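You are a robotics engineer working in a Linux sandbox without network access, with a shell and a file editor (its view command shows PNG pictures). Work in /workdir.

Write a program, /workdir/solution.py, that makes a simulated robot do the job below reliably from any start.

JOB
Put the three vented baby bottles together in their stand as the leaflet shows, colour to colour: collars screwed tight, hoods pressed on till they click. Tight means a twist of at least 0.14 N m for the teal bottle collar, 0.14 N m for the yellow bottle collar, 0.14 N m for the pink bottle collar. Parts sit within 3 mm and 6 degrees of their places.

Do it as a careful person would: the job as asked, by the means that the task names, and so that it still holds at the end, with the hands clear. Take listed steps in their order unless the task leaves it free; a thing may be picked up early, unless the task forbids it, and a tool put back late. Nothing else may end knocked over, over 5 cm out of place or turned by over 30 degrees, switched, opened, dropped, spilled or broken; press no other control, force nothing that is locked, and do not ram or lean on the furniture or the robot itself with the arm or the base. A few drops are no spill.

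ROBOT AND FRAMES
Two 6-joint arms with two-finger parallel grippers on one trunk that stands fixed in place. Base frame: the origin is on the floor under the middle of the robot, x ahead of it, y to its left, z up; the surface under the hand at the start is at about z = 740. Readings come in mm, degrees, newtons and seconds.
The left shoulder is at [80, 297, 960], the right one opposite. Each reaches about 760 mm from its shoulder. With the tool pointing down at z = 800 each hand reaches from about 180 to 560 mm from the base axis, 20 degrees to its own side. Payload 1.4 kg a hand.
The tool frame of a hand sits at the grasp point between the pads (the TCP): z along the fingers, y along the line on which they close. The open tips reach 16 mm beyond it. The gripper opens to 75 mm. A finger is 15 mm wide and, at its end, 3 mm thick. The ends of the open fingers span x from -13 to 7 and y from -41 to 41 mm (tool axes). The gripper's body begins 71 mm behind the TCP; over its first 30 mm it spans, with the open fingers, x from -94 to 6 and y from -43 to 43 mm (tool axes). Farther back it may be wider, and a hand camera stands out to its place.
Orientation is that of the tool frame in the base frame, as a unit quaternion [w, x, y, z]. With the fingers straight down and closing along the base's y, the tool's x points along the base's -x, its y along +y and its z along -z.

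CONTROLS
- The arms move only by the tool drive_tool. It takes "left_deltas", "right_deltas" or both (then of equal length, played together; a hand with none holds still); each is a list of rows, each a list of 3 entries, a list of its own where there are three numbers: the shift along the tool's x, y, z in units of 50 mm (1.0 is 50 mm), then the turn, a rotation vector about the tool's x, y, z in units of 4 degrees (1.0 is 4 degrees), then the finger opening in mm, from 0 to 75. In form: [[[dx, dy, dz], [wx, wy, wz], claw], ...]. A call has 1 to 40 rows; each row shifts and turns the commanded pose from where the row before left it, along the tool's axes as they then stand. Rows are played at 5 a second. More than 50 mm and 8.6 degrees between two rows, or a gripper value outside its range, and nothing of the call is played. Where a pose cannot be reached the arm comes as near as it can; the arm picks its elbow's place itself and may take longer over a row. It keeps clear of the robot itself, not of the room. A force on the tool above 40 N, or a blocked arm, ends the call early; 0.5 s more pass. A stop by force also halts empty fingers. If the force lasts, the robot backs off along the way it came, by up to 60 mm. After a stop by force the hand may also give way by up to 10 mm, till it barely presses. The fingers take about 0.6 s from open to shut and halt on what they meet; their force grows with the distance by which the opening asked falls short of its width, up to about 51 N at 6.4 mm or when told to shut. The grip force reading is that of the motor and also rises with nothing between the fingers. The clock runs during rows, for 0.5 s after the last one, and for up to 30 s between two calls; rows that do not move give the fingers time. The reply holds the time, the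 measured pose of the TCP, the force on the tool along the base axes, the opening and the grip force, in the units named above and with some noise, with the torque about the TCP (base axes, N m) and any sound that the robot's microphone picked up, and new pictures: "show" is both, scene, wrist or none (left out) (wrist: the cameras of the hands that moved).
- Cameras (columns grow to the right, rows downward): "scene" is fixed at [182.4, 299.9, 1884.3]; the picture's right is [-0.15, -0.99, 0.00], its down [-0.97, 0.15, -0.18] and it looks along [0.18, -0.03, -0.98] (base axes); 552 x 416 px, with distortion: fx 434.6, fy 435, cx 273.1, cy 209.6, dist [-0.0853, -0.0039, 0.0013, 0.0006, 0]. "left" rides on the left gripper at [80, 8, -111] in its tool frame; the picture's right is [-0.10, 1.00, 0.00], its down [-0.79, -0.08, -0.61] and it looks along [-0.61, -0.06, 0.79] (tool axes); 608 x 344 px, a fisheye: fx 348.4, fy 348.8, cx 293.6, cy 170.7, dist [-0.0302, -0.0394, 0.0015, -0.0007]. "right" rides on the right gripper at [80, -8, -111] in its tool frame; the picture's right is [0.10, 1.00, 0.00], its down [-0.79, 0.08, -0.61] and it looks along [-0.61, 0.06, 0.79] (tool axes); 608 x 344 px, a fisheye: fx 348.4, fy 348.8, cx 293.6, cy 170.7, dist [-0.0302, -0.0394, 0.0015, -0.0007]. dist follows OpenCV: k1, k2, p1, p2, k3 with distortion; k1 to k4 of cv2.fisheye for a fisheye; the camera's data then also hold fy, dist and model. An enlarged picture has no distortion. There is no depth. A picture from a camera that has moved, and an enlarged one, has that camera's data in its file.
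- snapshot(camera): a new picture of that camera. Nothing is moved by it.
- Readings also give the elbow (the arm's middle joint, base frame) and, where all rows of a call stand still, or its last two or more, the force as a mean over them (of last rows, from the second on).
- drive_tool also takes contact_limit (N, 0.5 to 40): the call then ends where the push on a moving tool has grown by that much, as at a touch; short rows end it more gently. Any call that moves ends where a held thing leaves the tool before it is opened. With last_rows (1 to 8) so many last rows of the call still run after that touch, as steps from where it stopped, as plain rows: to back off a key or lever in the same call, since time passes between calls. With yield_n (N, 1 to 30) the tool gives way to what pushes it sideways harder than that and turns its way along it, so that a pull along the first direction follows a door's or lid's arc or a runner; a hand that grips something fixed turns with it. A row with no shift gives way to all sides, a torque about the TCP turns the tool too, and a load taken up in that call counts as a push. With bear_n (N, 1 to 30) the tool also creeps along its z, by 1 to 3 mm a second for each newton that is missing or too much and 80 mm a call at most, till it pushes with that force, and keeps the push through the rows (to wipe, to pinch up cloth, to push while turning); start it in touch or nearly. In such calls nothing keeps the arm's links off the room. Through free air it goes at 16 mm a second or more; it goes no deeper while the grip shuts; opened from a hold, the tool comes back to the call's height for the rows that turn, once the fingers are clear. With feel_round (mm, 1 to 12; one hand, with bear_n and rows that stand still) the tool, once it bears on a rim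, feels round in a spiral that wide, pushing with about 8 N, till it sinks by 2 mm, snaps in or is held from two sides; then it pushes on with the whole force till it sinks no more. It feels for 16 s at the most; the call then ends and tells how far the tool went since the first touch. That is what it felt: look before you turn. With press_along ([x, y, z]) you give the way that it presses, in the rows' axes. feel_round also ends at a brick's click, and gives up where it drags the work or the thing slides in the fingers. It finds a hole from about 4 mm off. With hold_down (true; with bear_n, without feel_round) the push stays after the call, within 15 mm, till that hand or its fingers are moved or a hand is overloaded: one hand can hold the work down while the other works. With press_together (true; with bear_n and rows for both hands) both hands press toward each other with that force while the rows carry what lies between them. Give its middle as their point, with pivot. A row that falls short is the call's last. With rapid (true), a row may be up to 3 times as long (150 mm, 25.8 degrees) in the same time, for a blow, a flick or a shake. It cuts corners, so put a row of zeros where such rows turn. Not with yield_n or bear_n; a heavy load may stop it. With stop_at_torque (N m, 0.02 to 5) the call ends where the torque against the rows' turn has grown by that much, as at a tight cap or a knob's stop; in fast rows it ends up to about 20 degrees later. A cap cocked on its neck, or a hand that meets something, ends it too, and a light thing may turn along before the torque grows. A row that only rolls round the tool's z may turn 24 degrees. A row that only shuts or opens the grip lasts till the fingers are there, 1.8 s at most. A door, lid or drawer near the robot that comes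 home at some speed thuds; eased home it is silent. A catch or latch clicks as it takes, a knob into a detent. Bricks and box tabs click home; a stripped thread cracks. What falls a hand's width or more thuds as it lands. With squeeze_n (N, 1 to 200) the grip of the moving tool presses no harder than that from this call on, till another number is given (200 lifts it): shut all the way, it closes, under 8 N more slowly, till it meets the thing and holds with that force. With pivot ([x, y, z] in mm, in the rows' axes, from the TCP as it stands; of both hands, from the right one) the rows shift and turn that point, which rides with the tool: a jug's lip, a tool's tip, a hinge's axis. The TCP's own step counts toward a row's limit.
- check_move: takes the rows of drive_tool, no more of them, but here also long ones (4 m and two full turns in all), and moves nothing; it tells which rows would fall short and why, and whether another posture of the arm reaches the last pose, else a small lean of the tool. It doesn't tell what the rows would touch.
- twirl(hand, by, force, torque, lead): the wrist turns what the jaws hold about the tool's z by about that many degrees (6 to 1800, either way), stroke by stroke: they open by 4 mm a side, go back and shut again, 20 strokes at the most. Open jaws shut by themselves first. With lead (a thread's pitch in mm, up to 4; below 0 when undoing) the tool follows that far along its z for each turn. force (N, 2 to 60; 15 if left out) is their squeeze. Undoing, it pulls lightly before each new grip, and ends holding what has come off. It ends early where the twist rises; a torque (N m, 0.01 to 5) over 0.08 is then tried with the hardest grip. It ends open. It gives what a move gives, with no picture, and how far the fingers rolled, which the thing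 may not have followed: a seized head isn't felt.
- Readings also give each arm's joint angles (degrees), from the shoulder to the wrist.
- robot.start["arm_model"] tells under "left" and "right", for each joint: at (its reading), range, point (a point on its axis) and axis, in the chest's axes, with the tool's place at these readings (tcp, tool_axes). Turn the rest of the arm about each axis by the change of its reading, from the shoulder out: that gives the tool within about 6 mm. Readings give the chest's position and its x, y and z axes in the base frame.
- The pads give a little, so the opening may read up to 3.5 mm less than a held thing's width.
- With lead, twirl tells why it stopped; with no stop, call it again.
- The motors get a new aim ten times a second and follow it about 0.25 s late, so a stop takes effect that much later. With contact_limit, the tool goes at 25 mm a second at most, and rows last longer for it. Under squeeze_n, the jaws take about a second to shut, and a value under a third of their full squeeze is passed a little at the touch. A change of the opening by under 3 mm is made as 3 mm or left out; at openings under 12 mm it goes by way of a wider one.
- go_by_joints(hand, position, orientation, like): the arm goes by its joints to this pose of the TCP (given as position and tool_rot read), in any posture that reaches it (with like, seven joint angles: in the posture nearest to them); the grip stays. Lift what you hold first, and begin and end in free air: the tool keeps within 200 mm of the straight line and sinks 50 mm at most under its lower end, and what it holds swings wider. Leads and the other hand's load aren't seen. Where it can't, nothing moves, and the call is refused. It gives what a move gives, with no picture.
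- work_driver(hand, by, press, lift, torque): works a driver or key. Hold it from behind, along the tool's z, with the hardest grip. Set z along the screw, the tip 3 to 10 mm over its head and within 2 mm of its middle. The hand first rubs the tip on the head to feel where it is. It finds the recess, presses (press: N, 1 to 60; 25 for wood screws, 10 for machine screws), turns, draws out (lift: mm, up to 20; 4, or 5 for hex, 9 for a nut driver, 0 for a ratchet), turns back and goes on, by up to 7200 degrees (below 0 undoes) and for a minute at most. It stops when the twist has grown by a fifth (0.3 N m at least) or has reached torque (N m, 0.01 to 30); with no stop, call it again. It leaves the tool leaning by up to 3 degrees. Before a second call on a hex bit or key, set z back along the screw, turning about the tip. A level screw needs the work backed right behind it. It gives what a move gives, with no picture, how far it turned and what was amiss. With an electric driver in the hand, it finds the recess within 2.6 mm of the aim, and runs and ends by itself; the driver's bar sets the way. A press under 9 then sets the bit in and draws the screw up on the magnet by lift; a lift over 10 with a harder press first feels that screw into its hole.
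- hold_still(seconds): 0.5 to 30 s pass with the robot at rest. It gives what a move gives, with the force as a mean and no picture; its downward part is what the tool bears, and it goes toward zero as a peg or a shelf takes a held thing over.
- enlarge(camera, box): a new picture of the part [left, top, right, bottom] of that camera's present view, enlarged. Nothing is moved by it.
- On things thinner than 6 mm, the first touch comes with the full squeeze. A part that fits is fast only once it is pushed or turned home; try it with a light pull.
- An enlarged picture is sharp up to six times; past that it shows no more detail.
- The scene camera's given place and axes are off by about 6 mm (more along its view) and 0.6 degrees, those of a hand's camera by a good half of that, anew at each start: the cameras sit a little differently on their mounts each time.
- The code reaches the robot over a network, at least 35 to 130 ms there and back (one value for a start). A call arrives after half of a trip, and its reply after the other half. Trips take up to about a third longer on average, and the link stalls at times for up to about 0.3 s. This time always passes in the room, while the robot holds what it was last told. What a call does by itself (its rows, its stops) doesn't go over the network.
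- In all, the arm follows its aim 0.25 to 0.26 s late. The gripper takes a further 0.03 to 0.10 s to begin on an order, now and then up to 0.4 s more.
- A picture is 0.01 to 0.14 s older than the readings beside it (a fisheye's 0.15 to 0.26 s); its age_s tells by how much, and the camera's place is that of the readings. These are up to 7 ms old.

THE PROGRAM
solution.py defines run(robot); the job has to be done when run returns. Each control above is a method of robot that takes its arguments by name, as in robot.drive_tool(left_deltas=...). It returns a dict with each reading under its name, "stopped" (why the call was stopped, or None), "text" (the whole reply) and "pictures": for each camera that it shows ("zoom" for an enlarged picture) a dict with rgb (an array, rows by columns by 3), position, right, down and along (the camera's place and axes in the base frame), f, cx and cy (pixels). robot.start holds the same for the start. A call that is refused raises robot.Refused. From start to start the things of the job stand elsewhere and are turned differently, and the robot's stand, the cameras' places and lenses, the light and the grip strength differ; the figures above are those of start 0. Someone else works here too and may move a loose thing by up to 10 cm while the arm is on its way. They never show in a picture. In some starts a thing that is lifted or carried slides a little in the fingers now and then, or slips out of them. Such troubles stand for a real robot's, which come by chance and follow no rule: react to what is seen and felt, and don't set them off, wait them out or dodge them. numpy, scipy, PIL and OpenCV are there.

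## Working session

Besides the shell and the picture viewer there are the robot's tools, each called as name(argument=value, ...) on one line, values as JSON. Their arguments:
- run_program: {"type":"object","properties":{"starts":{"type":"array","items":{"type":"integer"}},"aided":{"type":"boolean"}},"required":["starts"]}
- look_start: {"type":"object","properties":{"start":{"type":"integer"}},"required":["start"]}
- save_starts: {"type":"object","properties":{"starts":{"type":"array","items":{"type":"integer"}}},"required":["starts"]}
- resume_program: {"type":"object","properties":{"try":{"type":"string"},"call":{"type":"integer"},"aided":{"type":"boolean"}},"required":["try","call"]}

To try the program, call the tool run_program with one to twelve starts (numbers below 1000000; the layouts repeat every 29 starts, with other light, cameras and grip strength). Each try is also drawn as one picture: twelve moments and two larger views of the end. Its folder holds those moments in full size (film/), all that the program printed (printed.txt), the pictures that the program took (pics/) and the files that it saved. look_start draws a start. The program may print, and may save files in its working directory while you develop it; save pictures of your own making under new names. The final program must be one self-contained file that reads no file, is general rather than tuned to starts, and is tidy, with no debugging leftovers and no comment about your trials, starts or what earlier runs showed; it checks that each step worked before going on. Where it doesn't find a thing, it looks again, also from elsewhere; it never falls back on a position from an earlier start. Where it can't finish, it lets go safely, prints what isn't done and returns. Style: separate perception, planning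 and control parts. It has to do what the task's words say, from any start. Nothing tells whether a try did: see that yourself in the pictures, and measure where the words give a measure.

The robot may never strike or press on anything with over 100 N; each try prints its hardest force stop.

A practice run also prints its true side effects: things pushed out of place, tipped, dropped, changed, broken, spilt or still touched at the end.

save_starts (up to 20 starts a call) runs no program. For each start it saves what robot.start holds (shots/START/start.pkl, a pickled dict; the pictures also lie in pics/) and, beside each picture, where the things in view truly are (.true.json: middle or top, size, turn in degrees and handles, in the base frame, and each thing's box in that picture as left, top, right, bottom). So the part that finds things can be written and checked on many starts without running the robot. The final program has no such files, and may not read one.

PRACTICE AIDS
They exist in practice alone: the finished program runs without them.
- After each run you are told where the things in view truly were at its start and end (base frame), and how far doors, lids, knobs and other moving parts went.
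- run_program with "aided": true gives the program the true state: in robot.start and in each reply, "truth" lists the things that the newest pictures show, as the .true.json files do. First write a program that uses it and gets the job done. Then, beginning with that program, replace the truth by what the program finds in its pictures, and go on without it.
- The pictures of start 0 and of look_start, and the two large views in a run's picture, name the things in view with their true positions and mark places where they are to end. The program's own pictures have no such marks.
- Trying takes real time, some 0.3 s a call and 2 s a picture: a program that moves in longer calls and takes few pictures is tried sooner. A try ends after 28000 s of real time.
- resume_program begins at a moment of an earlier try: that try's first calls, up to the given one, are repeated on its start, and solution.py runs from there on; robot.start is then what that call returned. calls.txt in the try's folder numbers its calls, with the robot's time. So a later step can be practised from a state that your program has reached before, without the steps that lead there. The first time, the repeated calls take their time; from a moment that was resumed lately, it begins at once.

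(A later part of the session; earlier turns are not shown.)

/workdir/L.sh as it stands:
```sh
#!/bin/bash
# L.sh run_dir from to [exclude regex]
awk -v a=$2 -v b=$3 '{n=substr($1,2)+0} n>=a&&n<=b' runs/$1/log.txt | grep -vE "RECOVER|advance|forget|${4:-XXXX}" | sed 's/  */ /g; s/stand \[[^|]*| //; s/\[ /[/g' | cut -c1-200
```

```bash
cd /workdir && cat src/f_planning.py
```

```text
# ======================================================================================
# Planning: how to hold each part, which arm takes it, and the ways between the things.
# ======================================================================================

class Setback(Exception):
    """A step did not work out; the job looks again and retries it."""


LEANS = np.array([-30, -20, -10, 0, 8, 15, 22, 28, 34, 40, 45, 49, 52, 55, 64]) * DEG
SIDE_LEANS = np.array([-150, -135, -120, -105, -90, -75, -60, -45, 78, 90, 105, 120, 135, 150]) * DEG
APPROACH = 75.0
HEADROOM = 14.0
PARKED = {"left": np.array([65, -35, 130, 70, 0, 0]) * DEG, "right": np.array([-12, -35, 130, 70, 0, 0]) * DEG}
WAITING = {"left": np.array([25, -12, 108, 72, 0, 0]) * DEG, "right": np.array([-5, -12, 108, 72, 0, 0]) * DEG}
LOOKOUTS = {"left": np.array([(-20, -10, 110, 76, 0, -20), (-32, 10, 82, 76, -10, -40), (-10, 20, 70, 70, 0, -15),
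                              (-8, 10, 82, 76, 0, -40), (2, 20, 72, 76, 10, 5), (20, 18, 80, 62, 0, -40)]) * DEG,
            "right": np.array([(40, -10, 102, 76, 0, 40), (30, 20, 72, 76, -10, 0), (0, 10, 90, 70, 0, -40),
                               (-10, -10, 110, 76, 10, -20)]) * DEG}

Move = collections.namedtuple("Move", "cost side part held spot")
Move.__doc__ = "An arm takes a part so that it sits as held in the tool's frame; spot is a stopover, if any."


def opening_for(place):
    """How far the fingers open round a part at a place; round an upright vent, wider than its flange."""
    return 54.0 if place.kind == "vent" and place.axis[2] > 0.9 else HANDLING[place.kind].width + 18


def in_hand(part, lean, height=None):
    """A part in the frame of the tool that pinches it with this lean against its axis."""
    axis = UP @ tool_axes(0, lean)
    height = height or HANDLING[part.kind].grip + 2.2 * ramp(lean ** 2, 0, (50 * DEG) ** 2)
    return part.moved(PINCH - axis * height, axis)


def holds(part):
    """The ways to hold a part that serve to set it into its place."""
    return [in_hand(part, lean) for lean in LEANS]


def side_holds(part):
    """More ways to hold a part, which only serve to lay it down elsewhere; a vent may be taken by its tube."""
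    if part.kind != "vent":
        return [in_hand(part, lean, HANDLING[part.kind].grip) for lean in SIDE_LEANS]
    return [in_hand(part, lean * DEG) for lean in (-42, 78, 88, 97)] + [
        in_hand(part, lean, height) for lean in SIDE_LEANS if not -50 * DEG < lean < 85 * DEG for height in (36, 17)]


def ways_to_lie(part):
    return [resting(part, part.middle()[:2], OTHER_TILTS[part.kind][0] * DEG, yaw * DEG) for yaw in range(0, 360, 45)]


def ways_to_tip(part):
    """Places on the rim of its foot from which a squat part that is let go falls upright."""
    yaws = range(-90, 91, 45) if part.kind in ("teat", "collar", "hood") else ()
    return [resting(part, part.foot[:2], 30 * DEG, yaw * DEG) for yaw in yaws]


def comes_to_stand(place):
    return place.axis[2] > 0.8


def centred(held):
    """A part in the tool's frame, once the closing fingers have brought it square and to their middle."""
    height, axis = pinched_at(held), unit(held.axis * [1, 0, 1])
    return held.moved(held.at(height) * [1, 0, 1] - height * axis, axis)


def carrying(held, place, axes, spins=0.0):
    """The tool's pose nearest to these axes that has the held part at a place, then spun round the part's axis."""
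    frame = place.axes()
    axes = frame @ rot_z(spins) @ frame.T @ swing(axes @ held.axis, place.axis) @ axes
    return place.foot - axes @ held.foot, axes


def way_out(place, axes):
    """The shift that takes a part clear of the table, of what it sits in or of what it lies under."""
    if place.kind == "vent" and abs(place.axis[2]) < 0.9:
        return HEADROOM * UP - axes[..., 2] * [90, 90, 8]
    if place.foot[2] < TABLE + 4 or place.axis[2] < 0.9:
        return HEADROOM * UP - 20 * axes[..., 2]
    return (HEADROOM + HANDLING[place.kind].entry) * UP


def filled(corners, spacing):
    """Points on all lines between the corners of a convex body."""
    share = np.linspace(0, 1, 40)[:, None, None, None]
    points = (corners[:, None] * share + corners * (1 - share)).reshape(-1, 3)
    return points[np.unique(np.round(points / spacing), axis=0, return_index=True)[1]]


def box(low, high):
    return np.array(list(itertools.product(*zip(low, high))), float)


@functools.lru_cache(maxsize=None)
def hand_points(side, opening):
    """Points on the fingers, the gripper's body and its camera, in the tool's frame."""
    finger = np.vstack([filled(piece, spacing) for piece, spacing in zip(FINGER_PIECES, (3, 9, 22))])
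    fingers = [(finger + [0, opening / 2, 0]) * [1, sign, 1] for sign in (-1, 1)]
    body = filled(box((-74, -30, -230), (-14, 30, -90)), 30)
    bracket = np.linspace((0, 0, -125), (87, -8 * SIDES[side], -124), 10)
    camera = bracket[-1] + filled(box([-12] * 3, [12] * 3), 12) @ rot_y(38 * DEG)
    return np.vstack([*fingers, body, camera, bracket])


WRIST_POINTS = np.vstack([filled(box((25, -30, -30), (92, 30, 30)), 20),
                          filled(box((-34, -38, 40), (34, 38, 108)), 30)])


def strain(q):
    """How awkward postures are: near a joint's limit, with the wrist far round or the elbow almost straight."""
    margin = freedom(q)
    cost = (8 * DEG / np.maximum(margin, DEG)) ** 2 + (q[..., 4] / (45 * DEG)) ** 2 + (q[..., 5] / (110 * DEG)) ** 2
    cost += (np.maximum(58 * DEG - q[..., 2], 0) / (10 * DEG)) ** 2
    return np.where(margin > 2.5 * DEG, cost, np.inf)


class Terrain:
    """How high things stand over each spot of the table, grown by several margins."""

    CELL, CORNER, SIZE = 2.0, np.array([60.0, -700.0]), np.array([440, 780])
    MARGINS = np.array([0, 2, 4, 7, 11, 16, 24])
    PENALTIES = np.array([300, 50, 16, 6, 2.2, 0.8, 0.25, 0])

    def __init__(self, points, wall):
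        heights = np.zeros(self.SIZE, np.float32)
        np.maximum.at(heights, self.cells(points), points[:, 2])
        x, y = self.CORNER[:, None, None] + self.CELL * np.indices(self.SIZE)
        heights[(x < 165) & (np.abs(y) < 425)] = 895
        heights[np.hypot(x - 60, np.abs(y) - 300) < 62] = 1010
        heights[(y < wall) | (x > 900) | (x > 790) & (y < -280)] = 1200
        discs = (cv2.getStructuringElement(cv2.MORPH_ELLIPSE, (m // 2 * 2 + 1,) * 2) for m in self.MARGINS)
        self.levels = np.dstack([cv2.dilate(heights, disc) + m for disc, m in zip(discs, self.MARGINS.tolist())])

    def cells(self, points):
        index = np.clip(((points[..., :2] - self.CORNER) / self.CELL + 0.5).astype(int), 0, self.SIZE - 1)
        return index[..., 0], index[..., 1]

    def crowding(self, points, table_weights=1.0):
        """A cost for each set of points that grows as it nears something."""
        kept = (points[..., 2:] > self.levels[self.cells(points)]).all(-2).sum(-1)
        over_table = np.searchsorted(self.MARGINS, ((points[..., 2] - TABLE + 3) * table_weights - 3).min(-1))
        return self.PENALTIES[np.minimum(kept, over_table)]

    def cost(self, cloud, tcps, axes):
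        """The crowding of points in a tool's frame at some poses; the fingertips may brush the table."""
        return self.crowding(tcps[..., None, :] + cloud @ axes.swapaxes(-1, -2), 1 + 11 * ramp(cloud[:, 2], -30, 0))

    def arm_cost(self, cloud, q, tcps, axes):
        """The same with the housings of the wrist's motors, for the postures that go with the poses."""
        wrist = (tcps - axes @ WRIST_TO_TCP)[..., None, :] + WRIST_POINTS @ link_axes(np.nan_to_num(q)).swapaxes(-1, -2)
        return np.maximum(self.cost(cloud, tcps, axes), self.crowding(wrist))

    def sight_cost(self, eyes, point):
        """A cost for each eye whose line of sight to a point is cut."""
        lines = point + unit(eyes - point)[..., None, :] * np.arange(45, 260, 6)[:, None]
        return np.minimum(self.crowding(lines, 9.0), 20) / 4


class Planner:
    """Chooses grips, stopovers and routes from what the eyes know."""

    RAISE = np.array([0, -1, 0, 0.8, 0, 0]) * DEG
    SPINS = np.arange(360, 0, -6) * DEG
    DIRECT, AWKWARD, HOPELESS = 22.0, 70.0, 200.0

    def __init__(self, eyes, arms):
        self.eyes, self.arms, self.wall = eyes, arms, WALL
        self.failed_grips = []

    def reluctance(self, side, held):
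        """A cost for a grip like those that have failed more than once since the job last got on."""
        failures = sum(side == failed_side and held.kind == failed.kind and angle_between(held.axis, failed.axis) < 0.17
                       for failed_side, failed in self.failed_grips)
        return 8 * max(failures - 1, 0)

    def terrain(self, without=None, more=()):
        """The terrain of all things but a part itself and those on one plumb line with it."""
        bodies = self.eyes.atlas.bodies + self.eyes.stacked()
        self.wall = min([self.wall] + [body.foot[1] - 110 for body in bodies if self.eyes.merits.get(body, 0) > 2])
        ring = heading(np.arange(0, 360, 3) * DEG)
        plates = [well.at(8) + radius * ring for well in self.eyes.known("well") for radius in (36, 45)]
        bodies = [body for body in bodies if without is None or flat_distance(body.middle(), without.middle()) > 12]
        return Terrain(np.vstack([np.zeros((1, 3)), *plates, *more]
                                 + [thing.points(2.5) for thing in bodies + self.eyes.slabs]), self.wall)

    def cloud(self, arm):
        hand = hand_points(arm.side, round(arm.gap))
        return np.vstack([hand, arm.held.points(8)]) if arm.held else hand

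    def spin_costs(self, side, held, place, terrain, approach=True, lift=True):
        """The cost of holding a part at a place at each spin, with the empty hand's approach and the lift out."""
        model, cloud = self.arms[side].model, hand_points(side, opening_for(place))
        tcps, axes = carrying(held, place, np.eye(3), self.SPINS)
        poses = np.array([tcps + way_out(place, axes)] * lift
                         + [tcps - k * APPROACH * axes[..., 2] for k in ((0, 0.4, 1) if approach else (0,))])
        q = model.joints(poses, axes)
        costs = strain(q).max(0)
        fit = np.isfinite(costs)
        if fit.any():
            costs[fit] += terrain.arm_cost(cloud, q[:, fit], poses[:, fit], axes[fit]).max(0)
            costs[fit] += terrain.sight_cost(poses[-1, fit] + axes[fit] @ model.mount()[0], place.at(pinched_at(held)))
            if abs(place.axis[2]) < 0.9:
                costs[fit] += terrain.cost(held.points(8), poses[0, fit], axes[fit])
        return costs, axes

    def stance(self, side, held, place, terrain=None):
        """The least cost of having a held part at a place, and the tool's axes for it."""
        costs, axes = self.spin_costs(side, held, place, terrain or self.terrain(place))
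        return costs.min(), axes[costs.argmin()]

    def grips(self, place, terrain=None, ways=holds):
        """For each arm and each way to hold it, the cost of having a part at this place."""
        terrain = terrain or self.terrain(place)
        return np.array([[self.stance(side, held, place, terrain)[0] for held in ways(place)] for side in SIDES])

    def seatings(self, seat):
        """The same for a seat. Leaning far out, a camera can't tell distance and a wrist can't press hard;
        leaning back, the part hides its seat."""
        steep = {"teat": (34, 50), "collar": (34, 50), "hood": (38, 58)}.get(seat.kind, (42, 75))
        return self.grips(seat) + 30 * ramp(LEANS / DEG, *steep) + 30 * ramp(-LEANS / DEG, 3, 28)

    def move(self, part, costs, spot=None, ways=holds):
        """The best of the grips that have these costs."""
        costs = costs + (((LEANS - 12 * DEG) / (25 * DEG)) ** 2 if ways is holds else 5)
        costs += [[self.reluctance(side, held) for held in ways(part)] for side in SIDES]
        arm, way = np.unravel_index(costs.argmin(), costs.shape)
        return Move(costs.min(), list(SIDES)[arm], part, ways(part)[way], spot)

    def free_spots(self, part, terrain, count):
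        """Upright places for a part on free table, the roomiest and most central first."""
        spots = np.array(list(itertools.product(range(270, 531, 20), range(-240, 461, 20), [TABLE])))
        costs = np.hypot(spots[:, 0] - 370, spots[:, 1] * 0.6) / 50
        for radius, height, weight in ((28, 1, 1), (50, 1, 0.01), (75, 50, 0.01), (110, 60, 0.005)):
            disc = np.vstack([heading(np.arange(24) * 15 * DEG) * radius * k for k in (1, 0.5)])
            costs += weight * terrain.crowding(spots[:, None] + disc + height * UP, 99.0)
        chosen = []
        for spot in spots[np.argsort(costs)]:
            if len(chosen) < count and all(flat_distance(spot, other.foot) > 45 for other in chosen):
                chosen.append(part.moved(spot, UP))
        return chosen

    def best_move(self, errands):
        """The best first move for any of the errands (part, seat, added cost) and its seat; by stopovers if need be."""
        grips, seatings, tips = map(functools.lru_cache(maxsize=None), (self.grips, self.seatings, ways_to_tip))
        choices = [(self.move(part, grips(part) + seatings(seat) + extra), seat) for part, seat, extra in errands]
        part, seat, extra = min(errands, key=lambda each: grips(each[0]).min() + seatings(each[1]).min() + each[2])
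        terrain = self.terrain(part)

        def best():
            return min(choices, key=lambda choice: choice[0].cost)

        def onward(spot):
            return self.move(spot, grips(spot, terrain, holds) + seatings(seat)).cost + extra + 6

        def shift(start, goal, rest, ways):
            return self.move(start, grips(start, terrain, ways) + grips(goal, terrain, ways) + rest, goal, ways)

        def ways_up(start, spot):
            tipped = itertools.product(() if comes_to_stand(start) else tips(spot), (holds, side_holds))
            return [shift(start, spot, onward(spot), holds)] + [
                shift(start, goal, onward(spot) + 6, ways) for goal, ways in tipped]

        for spot in self.free_spots(part, terrain, 6 if stands(part) else 3) if best()[0].cost > self.DIRECT else ():
            choices += [(move, seat) for move in ways_up(part, spot)]
        for spot in self.free_spots(part, terrain, 3) if best()[0].cost > self.AWKWARD else ():
            for laid in ways_to_lie(spot):
                rest = min(onward(laid), *(move.cost + 15 for move in ways_up(laid, spot))) + 15
                choices += [(shift(part, laid, rest, ways), seat) for ways in (holds, side_holds)]
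        return best()

    def stopover(self, arm):
        """A place on the table for the part in an arm's hand: upright if that can be done."""
        terrain = self.terrain()
        spots = self.free_spots(arm.held, terrain, 14)
        places = [(spot, 0) for spot in spots] + [(place, 50) for place in ways_to_lie(spots[0])]
        places += [(place, 8) for spot in spots[:3] for place in ways_to_tip(spot)]
        return min(places, key=lambda each: self.stance(arm.side, arm.held, each[0], terrain)[0] + each[1])[0]

    def can_seat(self, arm, seat):
        """Whether an arm can set its part on a seat as it holds it, or about as well as any grip could."""
        cost = self.stance(arm.side, arm.held, seat)[0]
        return cost < self.AWKWARD or cost < min(self.grips(seat).min() + self.DIRECT, self.HOPELESS)

    def stroke(self, side, held, place, terrain, approach):
        """The widest clockwise turn round a part's axis: its cost, the tool's axes at its start, and its angle."""
        costs, axes = self.spin_costs(side, held, place, terrain, approach=False, lift=False)
        ends = 0.3 * self.spin_costs(side, held, place, terrain, lift=False)[0] if approach else costs
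        best = (np.inf, axes[0], 0)
        for steps in (25, 20, 16, 13, 10, 8, 6, 4):
            all_along = [np.roll(costs, -k) for k in range(steps + 1)]
            worst = np.max(all_along + [ends, np.minimum(np.roll(ends, -steps), 20)], axis=0) + 60 / steps
            best = min(best, (worst.min(), axes[worst.argmin()], steps * 6 * DEG), key=lambda choice: choice[0])
        return best

    def screwing(self, collar):
        """The arm, the grip, the first axes and the angle of the strokes that run a collar down in the stand."""
        terrain, choices = self.terrain(collar), []
        for side, lean in itertools.product(SIDES, LEANS[LEANS > 0]):
            held = in_hand(collar, lean)
            cost, axes, angle = self.stroke(side, held, collar, terrain, approach=True)
            cost += ((lean - 14 * DEG) / (15 * DEG)) ** 2 + self.reluctance(side, held)
            choices.append((cost, side, held, axes, angle))
        best = min(choices, key=lambda choice: choice[0])
        if best[0] > self.HOPELESS:
            raise Setback(f"no way to turn the {collar}")
        return best[1:]

    def meeting(self, arm, helper):
        """Where an arm holds a bottle out: the place, the arm's axes and stroke, and its helper's grip and axes."""
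        terrain, choices, s = self.terrain(), [], SIDES[arm.side]
        held = in_hand(arm.held, 90 * DEG, 32)
        for x, y, z, bearing, tilt in itertools.product((340, 390), (20, 70), (900, 940, 980), (55, 80), (50, 65)):
            axis = UP * np.cos(tilt * DEG) - heading(s * bearing * DEG) * np.sin(tilt * DEG)
            place = arm.held.moved(np.array([x, -s * y, z]) - axis * HANDLING["capped"].grip, axis)
            cost, axes, angle = self.stroke(arm.side, arm.held, place, terrain, approach=False)
            costs, helper_axes = self.spin_costs(helper.side, held, place, terrain)
            cost += costs.min() + 3 * terrain.crowding(place.points(8) - 12 * UP) + z / 60
            choices.append((cost, place, axes, angle, held, helper_axes[costs.argmin()]))
        return min(choices, key=lambda choice: choice[0])[1:]

    def vantages(self, arm, body, near):
        """Postures near a given one from which a hand's camera sees a part from several sides, the best first."""
        point = body.at(0.7 * body.shape.height)
        bearing = np.arctan2(*(point - arm_base(arm.side))[1::-1])
        turns, leans, aside, far = np.array(list(itertools.product(
            np.arange(-60, 61, 20) * DEG, np.arange(-25, 46, 14) * DEG, (-0.36, 0.36) if arm.held else (0,),
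            (260, 320, 400)))).T
        axes = tool_axes(bearing + turns, leans)
        rays = np.einsum("nij,nj->ni", axes, unit(np.c_[np.full(len(far), -0.42), aside, np.ones(len(far))]))
        eyes = point - far[:, None] * rays
        tcps = eyes - axes @ arm.model.mount()[0]
        q, terrain, chosen = arm.model.joints(tcps, axes), self.terrain(), []
        costs = (strain(q) + np.nan_to_num(np.abs(q - near).max(1)) + leans ** 2 + far / 80
                 + np.maximum(900 - tcps[:, 2], 0) / 8 + 3 * terrain.arm_cost(self.cloud(arm), q, tcps - 15 * UP, axes)
                 + 2 * self.terrain(body).sight_cost(eyes, point))
        while len(chosen) < 3 and costs.min() < 100:
            chosen.append(q[costs.argmin()])
            costs = costs + 30 * ramp(rays @ rays[costs.argmin()], np.cos(35 * DEG), 1)
        return chosen

    def route(self, arm, goal, more=()):
        """A path of joint angles to a goal that rises over whatever is in the way."""
        if not freedom(goal) > 0:
            raise Setback("a place is out of reach")
        paths = []
        for first, last in itertools.product((0, 4, 9, 15, 23), repeat=2):
            corners = np.clip([arm.q, arm.q + first * self.RAISE, goal + last * self.RAISE, goal],
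                              JOINT_LOW, JOINT_HIGH)
            legs = np.vstack([np.linspace(a, b, n) for a, b, n in zip(corners, corners[1:], (6, 24, 6))])
            paths.append(np.vstack([(legs[:-2] + legs[1:-1] + legs[2:]) / 3, goal]))
        tcps, axes = arm.model.tool(np.array(paths))
        crowding = self.terrain(more=more).arm_cost(self.cloud(arm), np.array(paths), tcps - 10 * UP, axes)
        steps = np.linalg.norm(np.diff(tcps, axis=1, prepend=tcps[:, :1]), axis=2)
        return paths[(steps * (1 + 6 * crowding)).sum(1).argmin()]
```

```bash
cd /workdir && cat src/g_control.py && cat exp/trace.py
```

```text
# ======================================================================================
# Control, part 1: two soft arms with friction in their joints.
# ======================================================================================

class Rig:
    """The link to the robot: keeps both arms' readings up to date and notes what is heard."""

    def __init__(self, robot, models):
        self.robot, self.heard = robot, ""
        self.arms = {side: Arm(self, models[side], robot.start) for side in SIDES}

    def drive(self, arm, rows, **options):
        try:
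            reply = self.robot.drive_tool(**{arm.side + "_deltas": rows}, **options)
        except self.robot.Refused as refusal:
            raise Setback("a move was refused") from refusal
        self.heard += " ".join(line for line in reply["text"].splitlines() if line.startswith("heard"))
        for each in self.arms.values():
            each.read(reply)
        if reply["stopped"] or "out of reach" in reply["text"]:
            self.aim_anew(reply)
            raise Setback(reply["stopped"] or "the arm can't get there")

    def aim_anew(self, reply):
        """After a call that has ended early, the rows go on from where the hands are."""
        for side, arm in self.arms.items():
            if reply["stopped"] or f"{side} hand out of reach" in reply["text"]:
                arm.aim = forward(side, arm.q)
            if f"{side} hand out of reach" in reply["text"]:
                with contextlib.suppress(self.robot.Refused):
                    arm.read(self.robot.go_by_joints(hand=side, position=reply[side + "_position"],
                                                     orientation=reply[side + "_tool_rot"]))


class Arm:
    """Drives one arm in joint space. Each joint's aim leads the joint by what its friction takes."""

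    STIFFNESS = np.array([80.0, 80.0, 80.0, 10.0, 10.0, 10.0])
    FRICTION = np.array([0.45, 0.55, 0.98, 1.14, 0.95, 0.9]) * DEG
    FRICTION_BY_LOAD = np.array([0, 0.12, 0, 0.11, 0, 0]) * DEG
    SAG = np.array([0, -0.32, -0.15, -0.03, 0, 0]) * DEG
    LAG = np.array([0, 0, 0, 0.09, 0.09, 0.09])
    LEAST_STEP = np.array([0.03, 0.03, 0.03, 0.06, 0.08, 0.15]) * DEG
    PLAY = 0.12 * DEG
    SCATTER = np.array([0.1, 0.17, 0.25, 0.25, 0.2, 0.15]) * DEG
    DRIFT = np.r_[np.full(3, 0.45), np.full(3, 0.06 * DEG)]
    FINE = [0, 1, 3]
    RUN_UP = np.array([0.45, -1.2, 0, -1.0, 0, 0]) * DEG

    def __init__(self, rig, model, readings):
        self.rig, self.side, self.model = rig, model.side, model
        self.read(readings)
        self.aim, self.claw = forward(self.side, self.q), self.gap
        self.slack, self.held, self.taken = np.zeros(6), None, None

    def read(self, reply):
        side, s = self.side, SIDES[self.side]
        j = reply[side + "_joint angles"]
        q = np.array([s * j[0], j[1], j[3], j[4], s * (j[5] - 90), s * j[6]]) * DEG
        shifts = jacobian(side, q)[:3]
        missing = np.array(reply[side + "_position"]) - forward(side, q)[0]
        self.q = q + shifts.T @ np.linalg.solve(shifts @ shifts.T + np.eye(3) * (0.2 / (0.03 * DEG)) ** 2, missing)
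        self.gap = float(np.clip(reply[side + "_finger_gap"], 0, WIDEST))
        self.moment = np.array(reply[side + "_moment"])

    def pose(self):
        return self.model.tool(self.q, self.slack)

    def where(self, spot):
        """Where a spot that rides with the tool is."""
        tcp, axes = self.pose()
        return tcp + axes @ spot

    def play(self, aims):
        """Sends joint aims as rows of tool steps, one aim to a row unless the step is too long."""
        rows, poses = [], []
        tcp, axes = self.aim
        for goal, goal_axes in zip(*forward(self.side, np.array(aims))):
            shift, spin = goal - tcp, turn_of(axes.T @ goal_axes)
            parts = int(max(np.linalg.norm(shift) / 49, np.linalg.norm(spin) / (8.5 * DEG))) + 1
            for _ in range(parts):
                rows.append([(axes.T @ shift / parts / 50).tolist(), (spin / parts / (4 * DEG)).tolist(), self.claw])
                tcp, axes = tcp + shift / parts, axes @ turn(spin / parts)
                poses.append((tcp, axes))
        for first in range(0, len(rows), 40):
            self.rig.drive(self, rows[first:first + 40])
            self.aim = poses[first:first + 40][-1]

    def follow(self, path, push=0.0, free=False):
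        """Takes the joints along a path, a point to a row: through free air, or pushing down with some force."""
        if (freedom(np.array(path)) < min(freedom(self.q), 0) - 2 * DEG).any():
            raise Setback("the way leads out of reach")
        aims, leads, start, at, way = [], [], self.q, self.q, np.zeros(6)
        for q, force in zip(path, np.broadcast_to(push, len(path))):
            going = np.abs(q - at) > self.LEAST_STEP
            way, step = np.where(going, np.sign(q - at), way), np.where(going, q - at, 0)
            at, self.slack = at + step, np.clip(self.slack + step / self.PLAY, -1, 1)
            tcp, axes = forward(self.side, q)
            load = jacobian(self.side, q, tcp + axes @ PINCH)[2] * -force / 1000
            aims.append(at + self.SAG + load / self.STIFFNESS)
            leads.append(way * (self.FRICTION + self.FRICTION_BY_LOAD * np.abs(weight_torques(self.side, q))))
        speeds = np.gradient(np.array([self.q, *path, path[-1]]), 0.2, axis=0)[1:-1]
        self.play([*(np.array(aims) + leads + speeds * self.LAG), *(aims[-1] + k * leads[-1] for k in (1, 0.5))])
        if free:
            self.trim(path[-1], (way != 0) | (np.abs(self.q - start) > self.SCATTER))

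    def trim(self, goal, moved):
        """The pose that the rows add up to drifts from the one reckoned here; what the joints miss by tells how far."""
        rates = (np.linalg.inv(jacobian(self.side, self.q)) * self.DRIFT / self.SCATTER[:, None])[moved]
        misses = np.clip((self.q - goal) / self.SCATTER, -3.5, 3.5)[moved]
        drift = self.DRIFT * np.linalg.solve(rates.T @ rates + np.eye(6), rates.T @ misses)
        self.aim = self.aim[0] + drift[:3], turn(drift[3:]) @ self.aim[1]

    def travel(self, path, pace=34.0, **manner):
        """Goes along a fine path of joint angles at about pace mm to a row, starting and ending gently."""
        path = np.array([self.q, *path])
        tcps, axes = forward(self.side, path)
        turns = np.arccos(np.clip(((axes[1:] * axes[:-1]).sum((1, 2)) - 1) / 2, -1, 1))
        steps = np.max([np.linalg.norm(np.diff(tcps, axis=0), axis=1) / pace, turns / (6 * DEG),
                        np.abs(np.diff(path[:, 1:4], axis=0)).max(1) / (5 * DEG)], axis=0)
        lengths = np.r_[0, np.cumsum(np.nan_to_num(steps))]
        count = int(lengths[-1] + 4)
        speed = np.minimum(np.minimum(np.arange(count) + 1, (count - np.arange(count)) ** 2 / 5), 3)
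        marks = lengths[-1] * np.cumsum(speed) / speed.sum()
        self.follow(np.array([np.interp(marks, lengths, angles) for angles in path.T]).T, **manner)

    def glide(self, tcp, axes, pace=12.0):
        """Takes the pinch point along a straight line; where it must, the tool leans outward to stay within reach."""
        start, start_axes = self.where(PINCH), self.pose()[1]
        share = np.linspace(0, 1, 9)[1:, None]
        turns = Rotation.from_rotvec(share * turn_of(axes @ start_axes.T)).as_matrix() @ start_axes
        leans = (rot_z(self.q[0]) @ rot_y(np.arange(20) * -DEG) @ rot_z(-self.q[0]))[:, None] @ turns
        slack = np.clip(self.slack + np.nan_to_num(self.model.joints(tcp, axes) - self.q) / self.PLAY, -1, 1)
        q = self.model.joints(start + (tcp + axes @ PINCH - start) * share - leans @ PINCH, leans, slack)
        self.travel(q[(freedom(q) > DEG).argmax(0), np.arange(len(share))], pace)

    def fine_step(self, spot, goal):
        """The turns of base, shoulder and pitch joint that take a spot of the tool to a goal, and their levers."""
        step, levers = np.zeros((2, 6))
        for _ in range(3):
            tcp, axes = self.model.tool(self.q + step, self.slack)
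            point = forward(self.side, self.q + step)[0] + axes @ spot
            rates = jacobian(self.side, self.q + step, point)[:3, self.FINE]
            step[self.FINE] += np.linalg.solve(rates, goal - tcp - axes @ spot)
            levers[self.FINE] = np.linalg.norm(rates, axis=0)
        return step, levers

    def settle(self, spot, goal, across, height=np.inf):
        """Repeats a short run-up with each joint that friction has left off its mark; tells whether any was.

        With no tolerance in height the shoulder stays, so that sinking is all that is left to do.
        """
        steer = np.zeros(6)
        for attempt in range(8):
            step, levers = self.fine_step(spot, goal)
            off = np.abs(step) * levers > [across, height, 1, across, 1, 1]
            if not off.any():
                break
            steer += 0.3 * step * off * (attempt > 0)
            play = (-np.sign(self.RUN_UP) - self.slack) * self.model.errors[ArmModel.PLAY]
            stroke = np.outer((0.7, 1, 1, 0.6, 0.3, 0.1, 0), self.RUN_UP)
            self.follow(self.q + off * (step + play + steer + stroke), free=True)
        return attempt > 0

    def sink(self, spot, height):
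        """Lowers a spot of the tool to a height by the shoulder alone, which keeps it on a known arc."""
        step = np.zeros(6)
        step[1] = (height - self.where(spot)[2]) / jacobian(self.side, self.q, self.where(spot))[2, 1]
        self.follow([self.q + k * step for k in (0.25, 0.5, 0.7, 0.85, 0.95, 1)])

    def orbit(self, centre, axis, angle, push=0.0, advance=0.0, start=None):
        """Turns the hand clockwise round an axis through its pinch point, from its present axes or from start."""
        share = np.linspace(0, 1, int(abs(angle) / (5 * DEG)) + 2)[1:, None]
        axes = Rotation.from_rotvec(-share * angle * axis).as_matrix() @ (self.pose()[1] if start is None else start)
        self.travel(self.model.joints(centre - share * advance * axis - axes @ PINCH, axes), push=push)

    def grip(self, opening, squeeze=None):
        self.claw = float(min(opening, WIDEST))
        self.rig.drive(self, [[[0, 0, 0], [0, 0, 0], self.claw]] * 2, **({"squeeze_n": squeeze} if squeeze else {}))


# ---- development tracing (not part of the final program)
import pickle, time, re, traceback, os
np.set_printoptions(precision=1,suppress=True,linewidth=200)
_LOG=open('log.txt','w'); _S=dict(n=0,clock=0,truth=None,depth=0,pic=0)
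def log(*a): print('#%d %.0fs'%(_S['n'],_S['clock']),' '*_S['depth'],*a,file=_LOG,flush=True)
class Logged:
    def __init__(s,robot): s.r=robot; s.start=robot.start; s.Refused=robot.Refused
    def __getattr__(s,name):
        f=getattr(s.r,name)
        def g(**kw):
            r=f(**kw); _S['n']+=1; _S['clock']=r.get('clock',_S['clock'])
            if name=='snapshot': _S['picture']=r['pictures'][kw['camera']]
            if r.get('truth') and name!='drive_tool': _S['truth']=r['truth']
            extra=[l for l in r['text'].split('\n') if l and not re.match(r'(stops so far|clock|left_|right_|chest|taken|left joints|right joints|[\d.]+ times)',l)]
            if extra or r['stopped']: log('[%s]'%name,extra)
            return r
        return g
def tnear(p,r=40):
    return ' | '.join('%s %s t%d z%s'%(t['name'].split()[-1],np.array(t['centre']).astype(int),t['tilt'],t['foot_top_z'][0]) for t in _S['truth'] or [] if flat_distance(t['centre'],p)<r)
def overlay(view,bodies,name,scale=1.0):
    im=cv2.resize(view.rgb[...,::-1],None,fx=scale,fy=scale,interpolation=cv2.INTER_CUBIC).copy()
    for b in bodies:
        try: px=Edges.of(view,b,[o for o in bodies if o is not b]).pixels
        except Exception: continue
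        for u in px: cv2.circle(im,tuple(np.round(((u+.5)*scale-.5)*16).astype(int)),9,(0,0,255),-1,cv2.LINE_AA,4)
    cv2.imwrite(name,im)
def desc(x):
    if isinstance(x,Body): return '%s@%s'%(x,x.foot)+('' if abs(x.axis[2])>.9999 else ' ax%s'%(x.axis/DEG))
    if isinstance(x,Arm): return x.side
    if isinstance(x,Move): return 'Move(%.0f %s %s lean%.0f %s)'%(x.cost,x.side,desc(x.part),np.arctan2(-x.held.axis[0],-x.held.axis[2])/DEG,desc(x.spot) if x.spot else '')
    return '' if isinstance(x,(View,np.ndarray)) else str(x)
def wrap(cls,name,before=None,after=None,nest=False):
    f=getattr(cls,name)
    def g(self,*a,**k):
        if before: before(self,*a,**k)
        _S['depth']+=nest
        try: r=f(self,*a,**k)
        finally: _S['depth']-=nest
        if after: after(self,r,*a,**k)
        return r
    setattr(cls,name,g)
for _n in ('pick','put_down','insert','run_down','tighten','recover'): wrap(Hands,_n,lambda s,*a,_n=_n:log(_n.upper(),*map(desc,a)),nest=True)
wrap(Job,'search',lambda s:log('SEARCH',s.eyes.missing()),lambda s,r:log('searched; missing',s.eyes.missing()),True)
wrap(Job,'survey',after=lambda s,r:log('SURVEY',[(b,int(s.eyes.merits[b])) for b in s.eyes.atlas.bodies if s.eyes.merits[b]<3],'missing',s.eyes.missing(),'slabs',[x.frame[0] for x in s.eyes.slabs[::4]],'shift',[m.errors[ArmModel.SHIFT] for m in s.eyes.atlas.models.values()]))
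_fits=[]
wrap(Arm,'read',after=lambda s,r,reply:setattr(s,'force',np.array(reply[s.side+'_wrist_force'])))
wrap(Fit,'__init__',after=lambda s,r,*a,**k:_fits.append(s) or _fits.__delitem__(slice(0,-8)))
def _look(s,view,arm=None,**k):
    _S['pic']=_S['n']; _S['view']=view; overlay(view,s.atlas.landmarks(view)[:12]+s.stacked()+s.held(),'v%04d.jpg'%_S['n'])
wrap(Eyes,'look',after=_look)
def _loc(s,r,view,guess,*a,**k):
    f=_fits[-1]; _S['locs']=_S.get('locs',[])[-3:]+[(r,max(x.quality for x in _fits[-2:]))]
    if not r and f.count>24 or f.quality<.65 and f.count>24 or np.linalg.norm(f.body.foot-guess.foot)>2.5: log('locate',guess,'q%.2f n%d'%(f.quality,f.count),'d',f.body.foot-guess.foot,*(['ax',f.body.axis[:2]/DEG] if abs(f.body.axis[2])<.99999 else []),'' if r else 'FAILED')
    if not r and f.count>24: overlay(view,[f.body],'f%04d.jpg'%_S['n'],1.5)
wrap(Eyes,'locate',after=_loc)
def _rel(s,r,view,part,h):
    f=max(_fits,key=lambda f:f.quality+.1*(f is _fits[0])); ray=unit(part.at(h)-view.eye); side=unit(np.cross(UP,ray)); B=np.array([ray,side,np.cross(ray,side)])
    _S['rel']=(part.at(h),f.body.at(h),r.at(h),f.quality,ray); arm=min(s.arms.values(),key=lambda a:np.linalg.norm(a.where(PINCH)-part.at(h)))
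    log('reloc',part.kind,'q%.2f n%d'%(f.quality,f.count),'ray/side/up',B@(f.body.at(h)-part.at(h)),'elbow %.0f'%(arm.q[2]/DEG),'' if r is not part else 'UNUSED')
    if r is part: overlay(view,[f.body],'f%04d.jpg'%_S['n'],1.5)
wrap(Eyes,'relocate',lambda *a:_fits.clear(),_rel)
def _ref0(s,view,arm): _S['held']=arm.held; _fits.clear()
def _ref(s,r,view,arm):
    _S['hq']=max(f.quality for f in _fits)
    if not r: overlay(view,s.held(),'f%04d.jpg'%_S['n'],1.5)
    if len(_fits)>1 or not r or np.linalg.norm(arm.held.middle()-_S['held'].middle())>1.5: log('held q',np.array([f.quality*100 for f in _fits]).astype(int),'d',arm.held.middle()-_S['held'].middle(),'ang %.1f'%(angle_between(arm.held.axis,_S['held'].axis)/DEG),'' if r else 'FAILED')
wrap(Eyes,'refit_held',_ref0,_ref)
import sys
wrap(Eyes,'forget',lambda s,b:b in s.merits and _S['clock']>45 and sys._getframe(2).f_code.co_name!='pick' and log('FORGOT',desc(b),'in',sys._getframe(2).f_code.co_name,'merit %.1f'%s.merits[b]))
wrap(Eyes,'doubt',lambda s,b:sys._getframe(2).f_code.co_name=='inspect' and log('DOUBT',*map(desc,b)))
wrap(Eyes,'note',lambda s,b,*a:_S['clock']>45 and log('note',desc(b),a[:1]))
wrap(Arm,'settle',lambda s,*a:_S.update(n0=_S['n']),lambda s,r,spot,goal,*a:r and log('settle x%d'%(_S['n']-_S['n0']),'step mm',np.prod(s.fine_step(spot,goal),0)[Arm.FINE]))
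def _tr0(s,goal,moved): _S['aim']=s.aim
def _tr(s,r,goal,moved):
    d=_S.setdefault('drift',{}).setdefault(s.side,[np.eye(3),np.zeros(3)]); R=s.aim[1]@_S['aim'][1].T
    d[0],d[1]=R@d[0],R@(d[1]+[400,0,850]-_S['aim'][0])+s.aim[0]-[400,0,850]
    print(_S['n'],s.side,*np.round((s.q-goal)/DEG,2),*moved.astype(int),*np.round(d[1],2),*np.round(turn_of(d[0])/DEG,2),*np.round(s.q/DEG),file=_TRIM,flush=True)
_TRIM=open('trim.txt','w'); wrap(Arm,'trim',_tr0,_tr)
wrap(Hands,'close_on',lambda s,arm,part:_S.update(p0=arm.where(PINCH)),lambda s,r,arm,part:log('gap',arm.gap,'crept',arm.where(PINCH)-_S['p0']))
wrap(Eyes,'collar_height',after=lambda s,r,*a:log('collar height %.1f'%r))
wrap(Hands,'lower',after=lambda s,r,arm,well,*a:log('lowered',r[0],'F',arm.force))
wrap(Hands,'press_home',after=lambda s,r,arm:log('pressed',r))
wrap(Arm,'orbit',after=lambda s,r,centre,axis,angle,*a,**k:log('orbit %.0f'%(angle/DEG),'off',s.where(PINCH)-centre,'M %.2f'%(s.moment@axis),'F',s.force))
KIND=dict(bottle='bottle',tube='vent',teat='teat',collar='collar',hood='hood',stand='stand')
def tfind(kind,p):
    c=[t for t in _S['truth'] or [] if KIND.get(t['name'].split()[-1])==kind and np.linalg.norm(t['centre']-p)<35]
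    return min(c,key=lambda t:np.linalg.norm(t['centre']-p)) if c else None
def _sight(s,r,arm,well):
    h=arm.held.carried(*arm.pose()); view=_S['view']; out=unit((h.middle()-view.eye)*[1,1,0]); B=np.array([out,np.cross(UP,out),UP])
    e=68 if h.kind=='vent' else 0; msg=['sight',h.kind,'lean %.0f'%(np.arccos(-arm.held.axis[2])/DEG),'est',B@(h.at(e)-r.at(e)),'tilt',(B@h.axis/DEG)[:2]]
    a,b=tfind(h.kind,h.middle()),tfind('bottle',well.at(62)) if well.stack and h.kind!='bottle' else None
    if a and b:
        true=np.array(a['centre'])-b['centre']+[0,0,54+8-HANDLING[h.kind].seat-h.shape.height/2]
        msg+=['ERR',B@(h.middle()-r.middle()-true),'truetilt',a['tilt']]
        pickle.dump(dict(pic=_S['picture'],eye=view.eye,axes=view.axes,pose=arm.pose(),gap=arm.gap,kind=h.kind,before=(_S['held'].foot,_S['held'].axis),after=(arm.held.foot,arm.held.axis),well=well.foot,stack=[(x.kind,x.foot) for x in well.stack],seat=r.foot,a=a,b=b,rel=_S.get('rel'),taken=(arm.taken.foot,arm.taken.axis)),open('s%04d.pkl'%_S['n'],'wb'))
    log(*msg,'q%.0f'%(100*_S['hq']))
wrap(Hands,'sight_seat',after=_sight)
_cs=Hands.check_seated
def _check(s,arm,well):
    try: _cs(s,arm,well)
    finally: log('truth:',tnear(well.foot))
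def _fos(s,r,view,seat):
    f=max(_fits,key=lambda f:f.quality); m=HANDLING[seat.kind].mouth
    log('onseat',seat,'q%.2f n%d'%(f.quality,f.count),'d',f.body.at(m)-seat.at(m),'ax',f.body.axis[:2]/DEG,'' if r else 'FAILED')
    if not r: overlay(view,[f.body],'f%04d.jpg'%_S['n'],1.5)
wrap(Eyes,'find_on_seat',lambda *a:_fits.clear(),_fos)
Hands.check_seated=_check
_print=print
def _p(*a): log('>>>',*a); _print(*a)
class Pick(pickle.Pickler):
    def reducer_override(s,o):
        if isinstance(o,Shape): return (str,('SHAPE',))
        if type(o).__module__==Job.__module__ and not isinstance(o,type):
            return (dict,(),None,None,iter([('__cls',type(o).__name__),('__vars',[(k,[*v.items()] if k=='merits' else v) for k,v in vars(o).items() if k!='robot'])]))
        return NotImplemented
def revive(o,robot,memo):
    if id(o) in memo: return memo[id(o)]
    if isinstance(o,dict) and '__cls' in o:
        c=globals()[o['__cls']]; x=memo[id(o)]=c.__new__(c)
        for k,v in o['__vars']: v=revive(v,robot,memo); setattr(x,k,dict(v) if k=='merits' else v)
        if c is Body: x.shape=SHAPES[x.kind]
        elif c in (Rig,Eyes): x.robot=robot
        return x
    if isinstance(o,dict): x=memo[id(o)]={}; x.update({k:revive(v,robot,memo) for k,v in o.items()}); return x
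    if isinstance(o,list): x=memo[id(o)]=[]; x.extend(revive(v,robot,memo) for v in o); return x
    if type(o) is tuple: return tuple(revive(v,robot,memo) for v in o)
    return o
def _ck(s,step):
    Pick(open('ck%04d.pkl'%_S['n'],'wb')).dump(s); log('== advance',step,'cpu %.0f'%time.process_time())
    if step==STOP_AT or _S['n']>1150: raise KeyboardInterrupt
wrap(Job,'advance',_ck)
RESUME=STOP_AT=None
if os.path.exists('/workdir/exp/options.py'): exec(open('/workdir/exp/options.py').read())
def run(robot):
    global print
    robot=Logged(robot); job=Job(robot)
    if RESUME:
        raw=pickle.load(open(RESUME,'rb')); job=revive(raw,robot,{}); Job.survey=lambda s:None; _S['n']=int(RESUME[-8:-4])
        robot.start=pickle.load(open(os.path.dirname(RESUME)+'/start.pkl','rb'))
    pickle.dump(dict(pictures=dict(scene=robot.start['pictures']['scene'])),open('start.pkl','wb'))
    print=lambda *a,**k: _print(*a,**k) if k else _p(*a)
    for phase in (job.carry_out,job.stand_back):
        try: phase()
        except (Setback,robot.Refused) as trouble: print('Stopping:',trouble)
        except KeyboardInterrupt: break
        except Exception: print(traceback.format_exc()[-900:]); break
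    job.report()
```

```bash
cd /workdir && ./L.sh 047_start568 310 420 | cut -c1-220; ls runs/047_start568 | head -80 | tr '\n' ' '
```

```text
#310 616s settle x1 step mm [1.2 -0.1 0.8]
#312 620s gap 49.0 crept [0.3 -0. 0.1]
#313 626s orbit 150 off [-0.3 0.2 -2.7] M 0.11 F [0.7 0.4 8.5]
#317 632s collar height 103.6
#317 632s PICK Move(0 left yellow capped@[407.6 280.8 747.8] lean15 ) yellow well@[407.6 280.8 739.8]
#324 644s reloc capped q0.68 n241 ray/side/up [0.8 0.1 0.1] elbow 112 
#326 647s gap 48.8 crept [-0.1 -0. -0.1]
#327 649s TIGHTEN left
#336 670s orbit 5 off [0.8 0.5 -0.4] M 0.19 F [2.5 -2.1 -1.3]
#337 672s orbit 5 off [0.8 0. -0.4] M 0.29 F [1.9 -1.6 1.1]
#338 674s orbit 5 off [1.1 0.9 -0.5] M 0.27 F [2.6 -2.4 -0.2]
#339 676s orbit 5 off [0.7 0.4 -0.7] M 0.29 F [3.1 -0.6 -0.1]
#340 678s orbit 5 off [2.2 1.6 -0.3] M 0.69 F [3. -2.9 0.4]
#344 689s INSERT left yellow well@[407.6 280.8 739.8]
#345 695s [drive_tool] ['heard: thud, thud, thud, thud']
#346 695s held q [70 70 70 71 71] d [0.4 0.2 -0. ] ang 0.6 
#347 699s [drive_tool] ['heard: thud']
#348 699s held q [64 64 59 57 61] d [-0.2 -0.1 -0.1] ang 0.3 
#348 699s sight capped lean 15 est [-2.5 -1.2 34.9] tilt [0.3 0.3] q64
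#350 701s held q [66 66 60 56 64] d [-0.1 -0.1 -0.1] ang 0.2 
#350 701s sight capped lean 15 est [0.2 -0.2 30.6] tilt [0. 0.] q66
#351 705s settle x1 step mm [0.4 10.6 0.6]
#352 705s held q [63 63 58 58 61] d [-0. 0. 0.2] ang 0.2 
#352 705s sight capped lean 15 est [5.8 -0.3 30.9] tilt [-0.9 0.2] q64
#355 710s held q [62 62 59 61 60] d [0.3 -0.1 -0.2] ang 0.6 
#355 710s sight capped lean 16 est [-1.1 -0.2 -0. ] tilt [1. 0.1] q62
#355 710s lowered True F [2.2 0.4 6.9]
#358 716s onseat yellow capped q0.75 n174 d [-0.5 0.2 0.3] ax [0.1 0.3] 
#358 716s truth: tube [405 268 827] t0 z784.0 | bottle [405 268 802] t0 z748.0 | teat [405 268 878] t0 z858.0 | collar [405 268 855] t0 z844.0
#358 716s PICK Move(3 left pink collar@[324.3 -173.1 740.2] lean22 )
#365 732s settle x1 step mm [-0.2 -0.3 0.2]
#366 732s reloc collar q0.79 n160 ray/side/up [-0.5 0.5 -0.2] elbow 59 
#368 735s gap 49.0 crept [0.1 -0. 0. ]
#369 737s INSERT left pink well@[327.8 276.5 739.9]
#373 747s sight collar lean 22 est [0.4 0.5 64. ] tilt [-0.3 0.3] ERR [-0.6 0.4 0. ] truetilt 1 q95
#375 750s sight collar lean 22 est [0.4 -0.2 16.1] tilt [0.1 0.2] ERR [0.2 0.8 -0.9] truetilt 0 q94
#378 758s settle x3 step mm [0.4 10. -0.1]
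#379 758s sight collar lean 22 est [3.2 -0.1 17. ] tilt [-0.6 0.1] ERR [-0. 0.4 0.1] truetilt 1 q95
#381 761s sight collar lean 20 est [-0.1 -0.1 -0.3] tilt [0.7 0.2] ERR [-0.2 0.9 -0.2] truetilt 0 q100
#381 761s lowered True F [-3.1 1.3 2.9]
#384 766s onseat pink collar q0.97 n105 d [0. 0.1 -0.4] ax [0.9 0.1] 
#384 766s truth: tube [323 264 827] t0 z784.0 | bottle [324 264 802] t0 z748.0 | collar [324 264 859] t0 z849.0
#384 766s RUN_DOWN pink well@[327.8 276.5 739.8]
#391 780s settle x1 step mm [1.6 -0.6 0.8]
#392 780s reloc collar q0.93 n145 ray/side/up [-0.7 0. 0.1] elbow 127 
#394 783s gap 48.9 crept [0. 0. 0.]
#395 789s orbit 150 off [-0.6 1.4 -3.1] M 0.07 F [-1.2 -0.4 8.1]
#398 799s orbit -150 off [-0.4 1.1 -0.2] M -0.02 F [-2.4 0.9 -0.6]
#400 801s gap 48.9 crept [0.4 -0.1 0.3]
#401 808s orbit 150 off [0.2 0.1 -2.1] M 0.05 F [-0.6 0.5 9. ]
#404 817s orbit -150 off [0.6 0.4 -0.2] M -0.02 F [-1.9 0.5 -1.1]
#406 820s gap 48.6 crept [0.2 -0. 0.1]
#407 827s orbit 150 off [-0.1 0.9 -2.1] M 0.05 F [-0.8 -0.4 8.4]
#410 836s orbit -150 off [0.2 0. 0.6] M -0.01 F [-2.3 1.3 -0.7]
#412 838s gap 48.9 crept [0.2 0.3 0.1]
#413 845s orbit 150 off [0.2 0.9 -1. ] M 0.08 F [-2. -0.8 9.4]
#417 850s collar height 104.7
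#417 850s PICK Move(0 left pink capped@[328.1 276.6 747.9] lean15 ) pink well@[328.1 276.6 739.9]
calls.txt ck0030.pkl ck0055.pkl ck0079.pkl ck0103.pkl ck0130.pkl ck0156.pkl ck0181.pkl ck0205.pkl ck0231.pkl ck0255.pkl ck0282.pkl ck0317.pkl ck0327.pkl ck0358.pkl ck0384.pkl ck0417.pkl ck0427.pkl ck0458.pkl ck0477.pkl ck0502.pkl ck0541.pkl ck0553.pkl ck0585.pkl ck0612.pkl ck0645.pkl f0147.jpg f0626.jpg f0661.jpg film film.png log.txt pics printed.txt s0119.pkl s0121.pkl s0125.pkl s0127.pkl s0147.pkl s0149.pkl s0151.pkl s0153.pkl s0170.pkl s0172.pkl s0174.pkl s0178.pkl s0195.pkl s0197.pkl s0200.pkl s0202.pkl s0220.pkl s0222.pkl s0226.pkl s0228.pkl s0246.pkl s0248.pkl s0250.pkl s0252.pkl s0271.pkl s0273.pkl s0275.pkl s0279.pkl s0373.pkl s0375.pkl s0379.pkl s0381.pkl s0493.pkl s0495.pkl s0497.pkl s0499.pkl s0600.pkl s0602.pkl s0604.pkl s0626.pkl s0628.pkl s0635.pkl s0637.pkl s0661.pkl s0663.pkl s0666.pkl 
```

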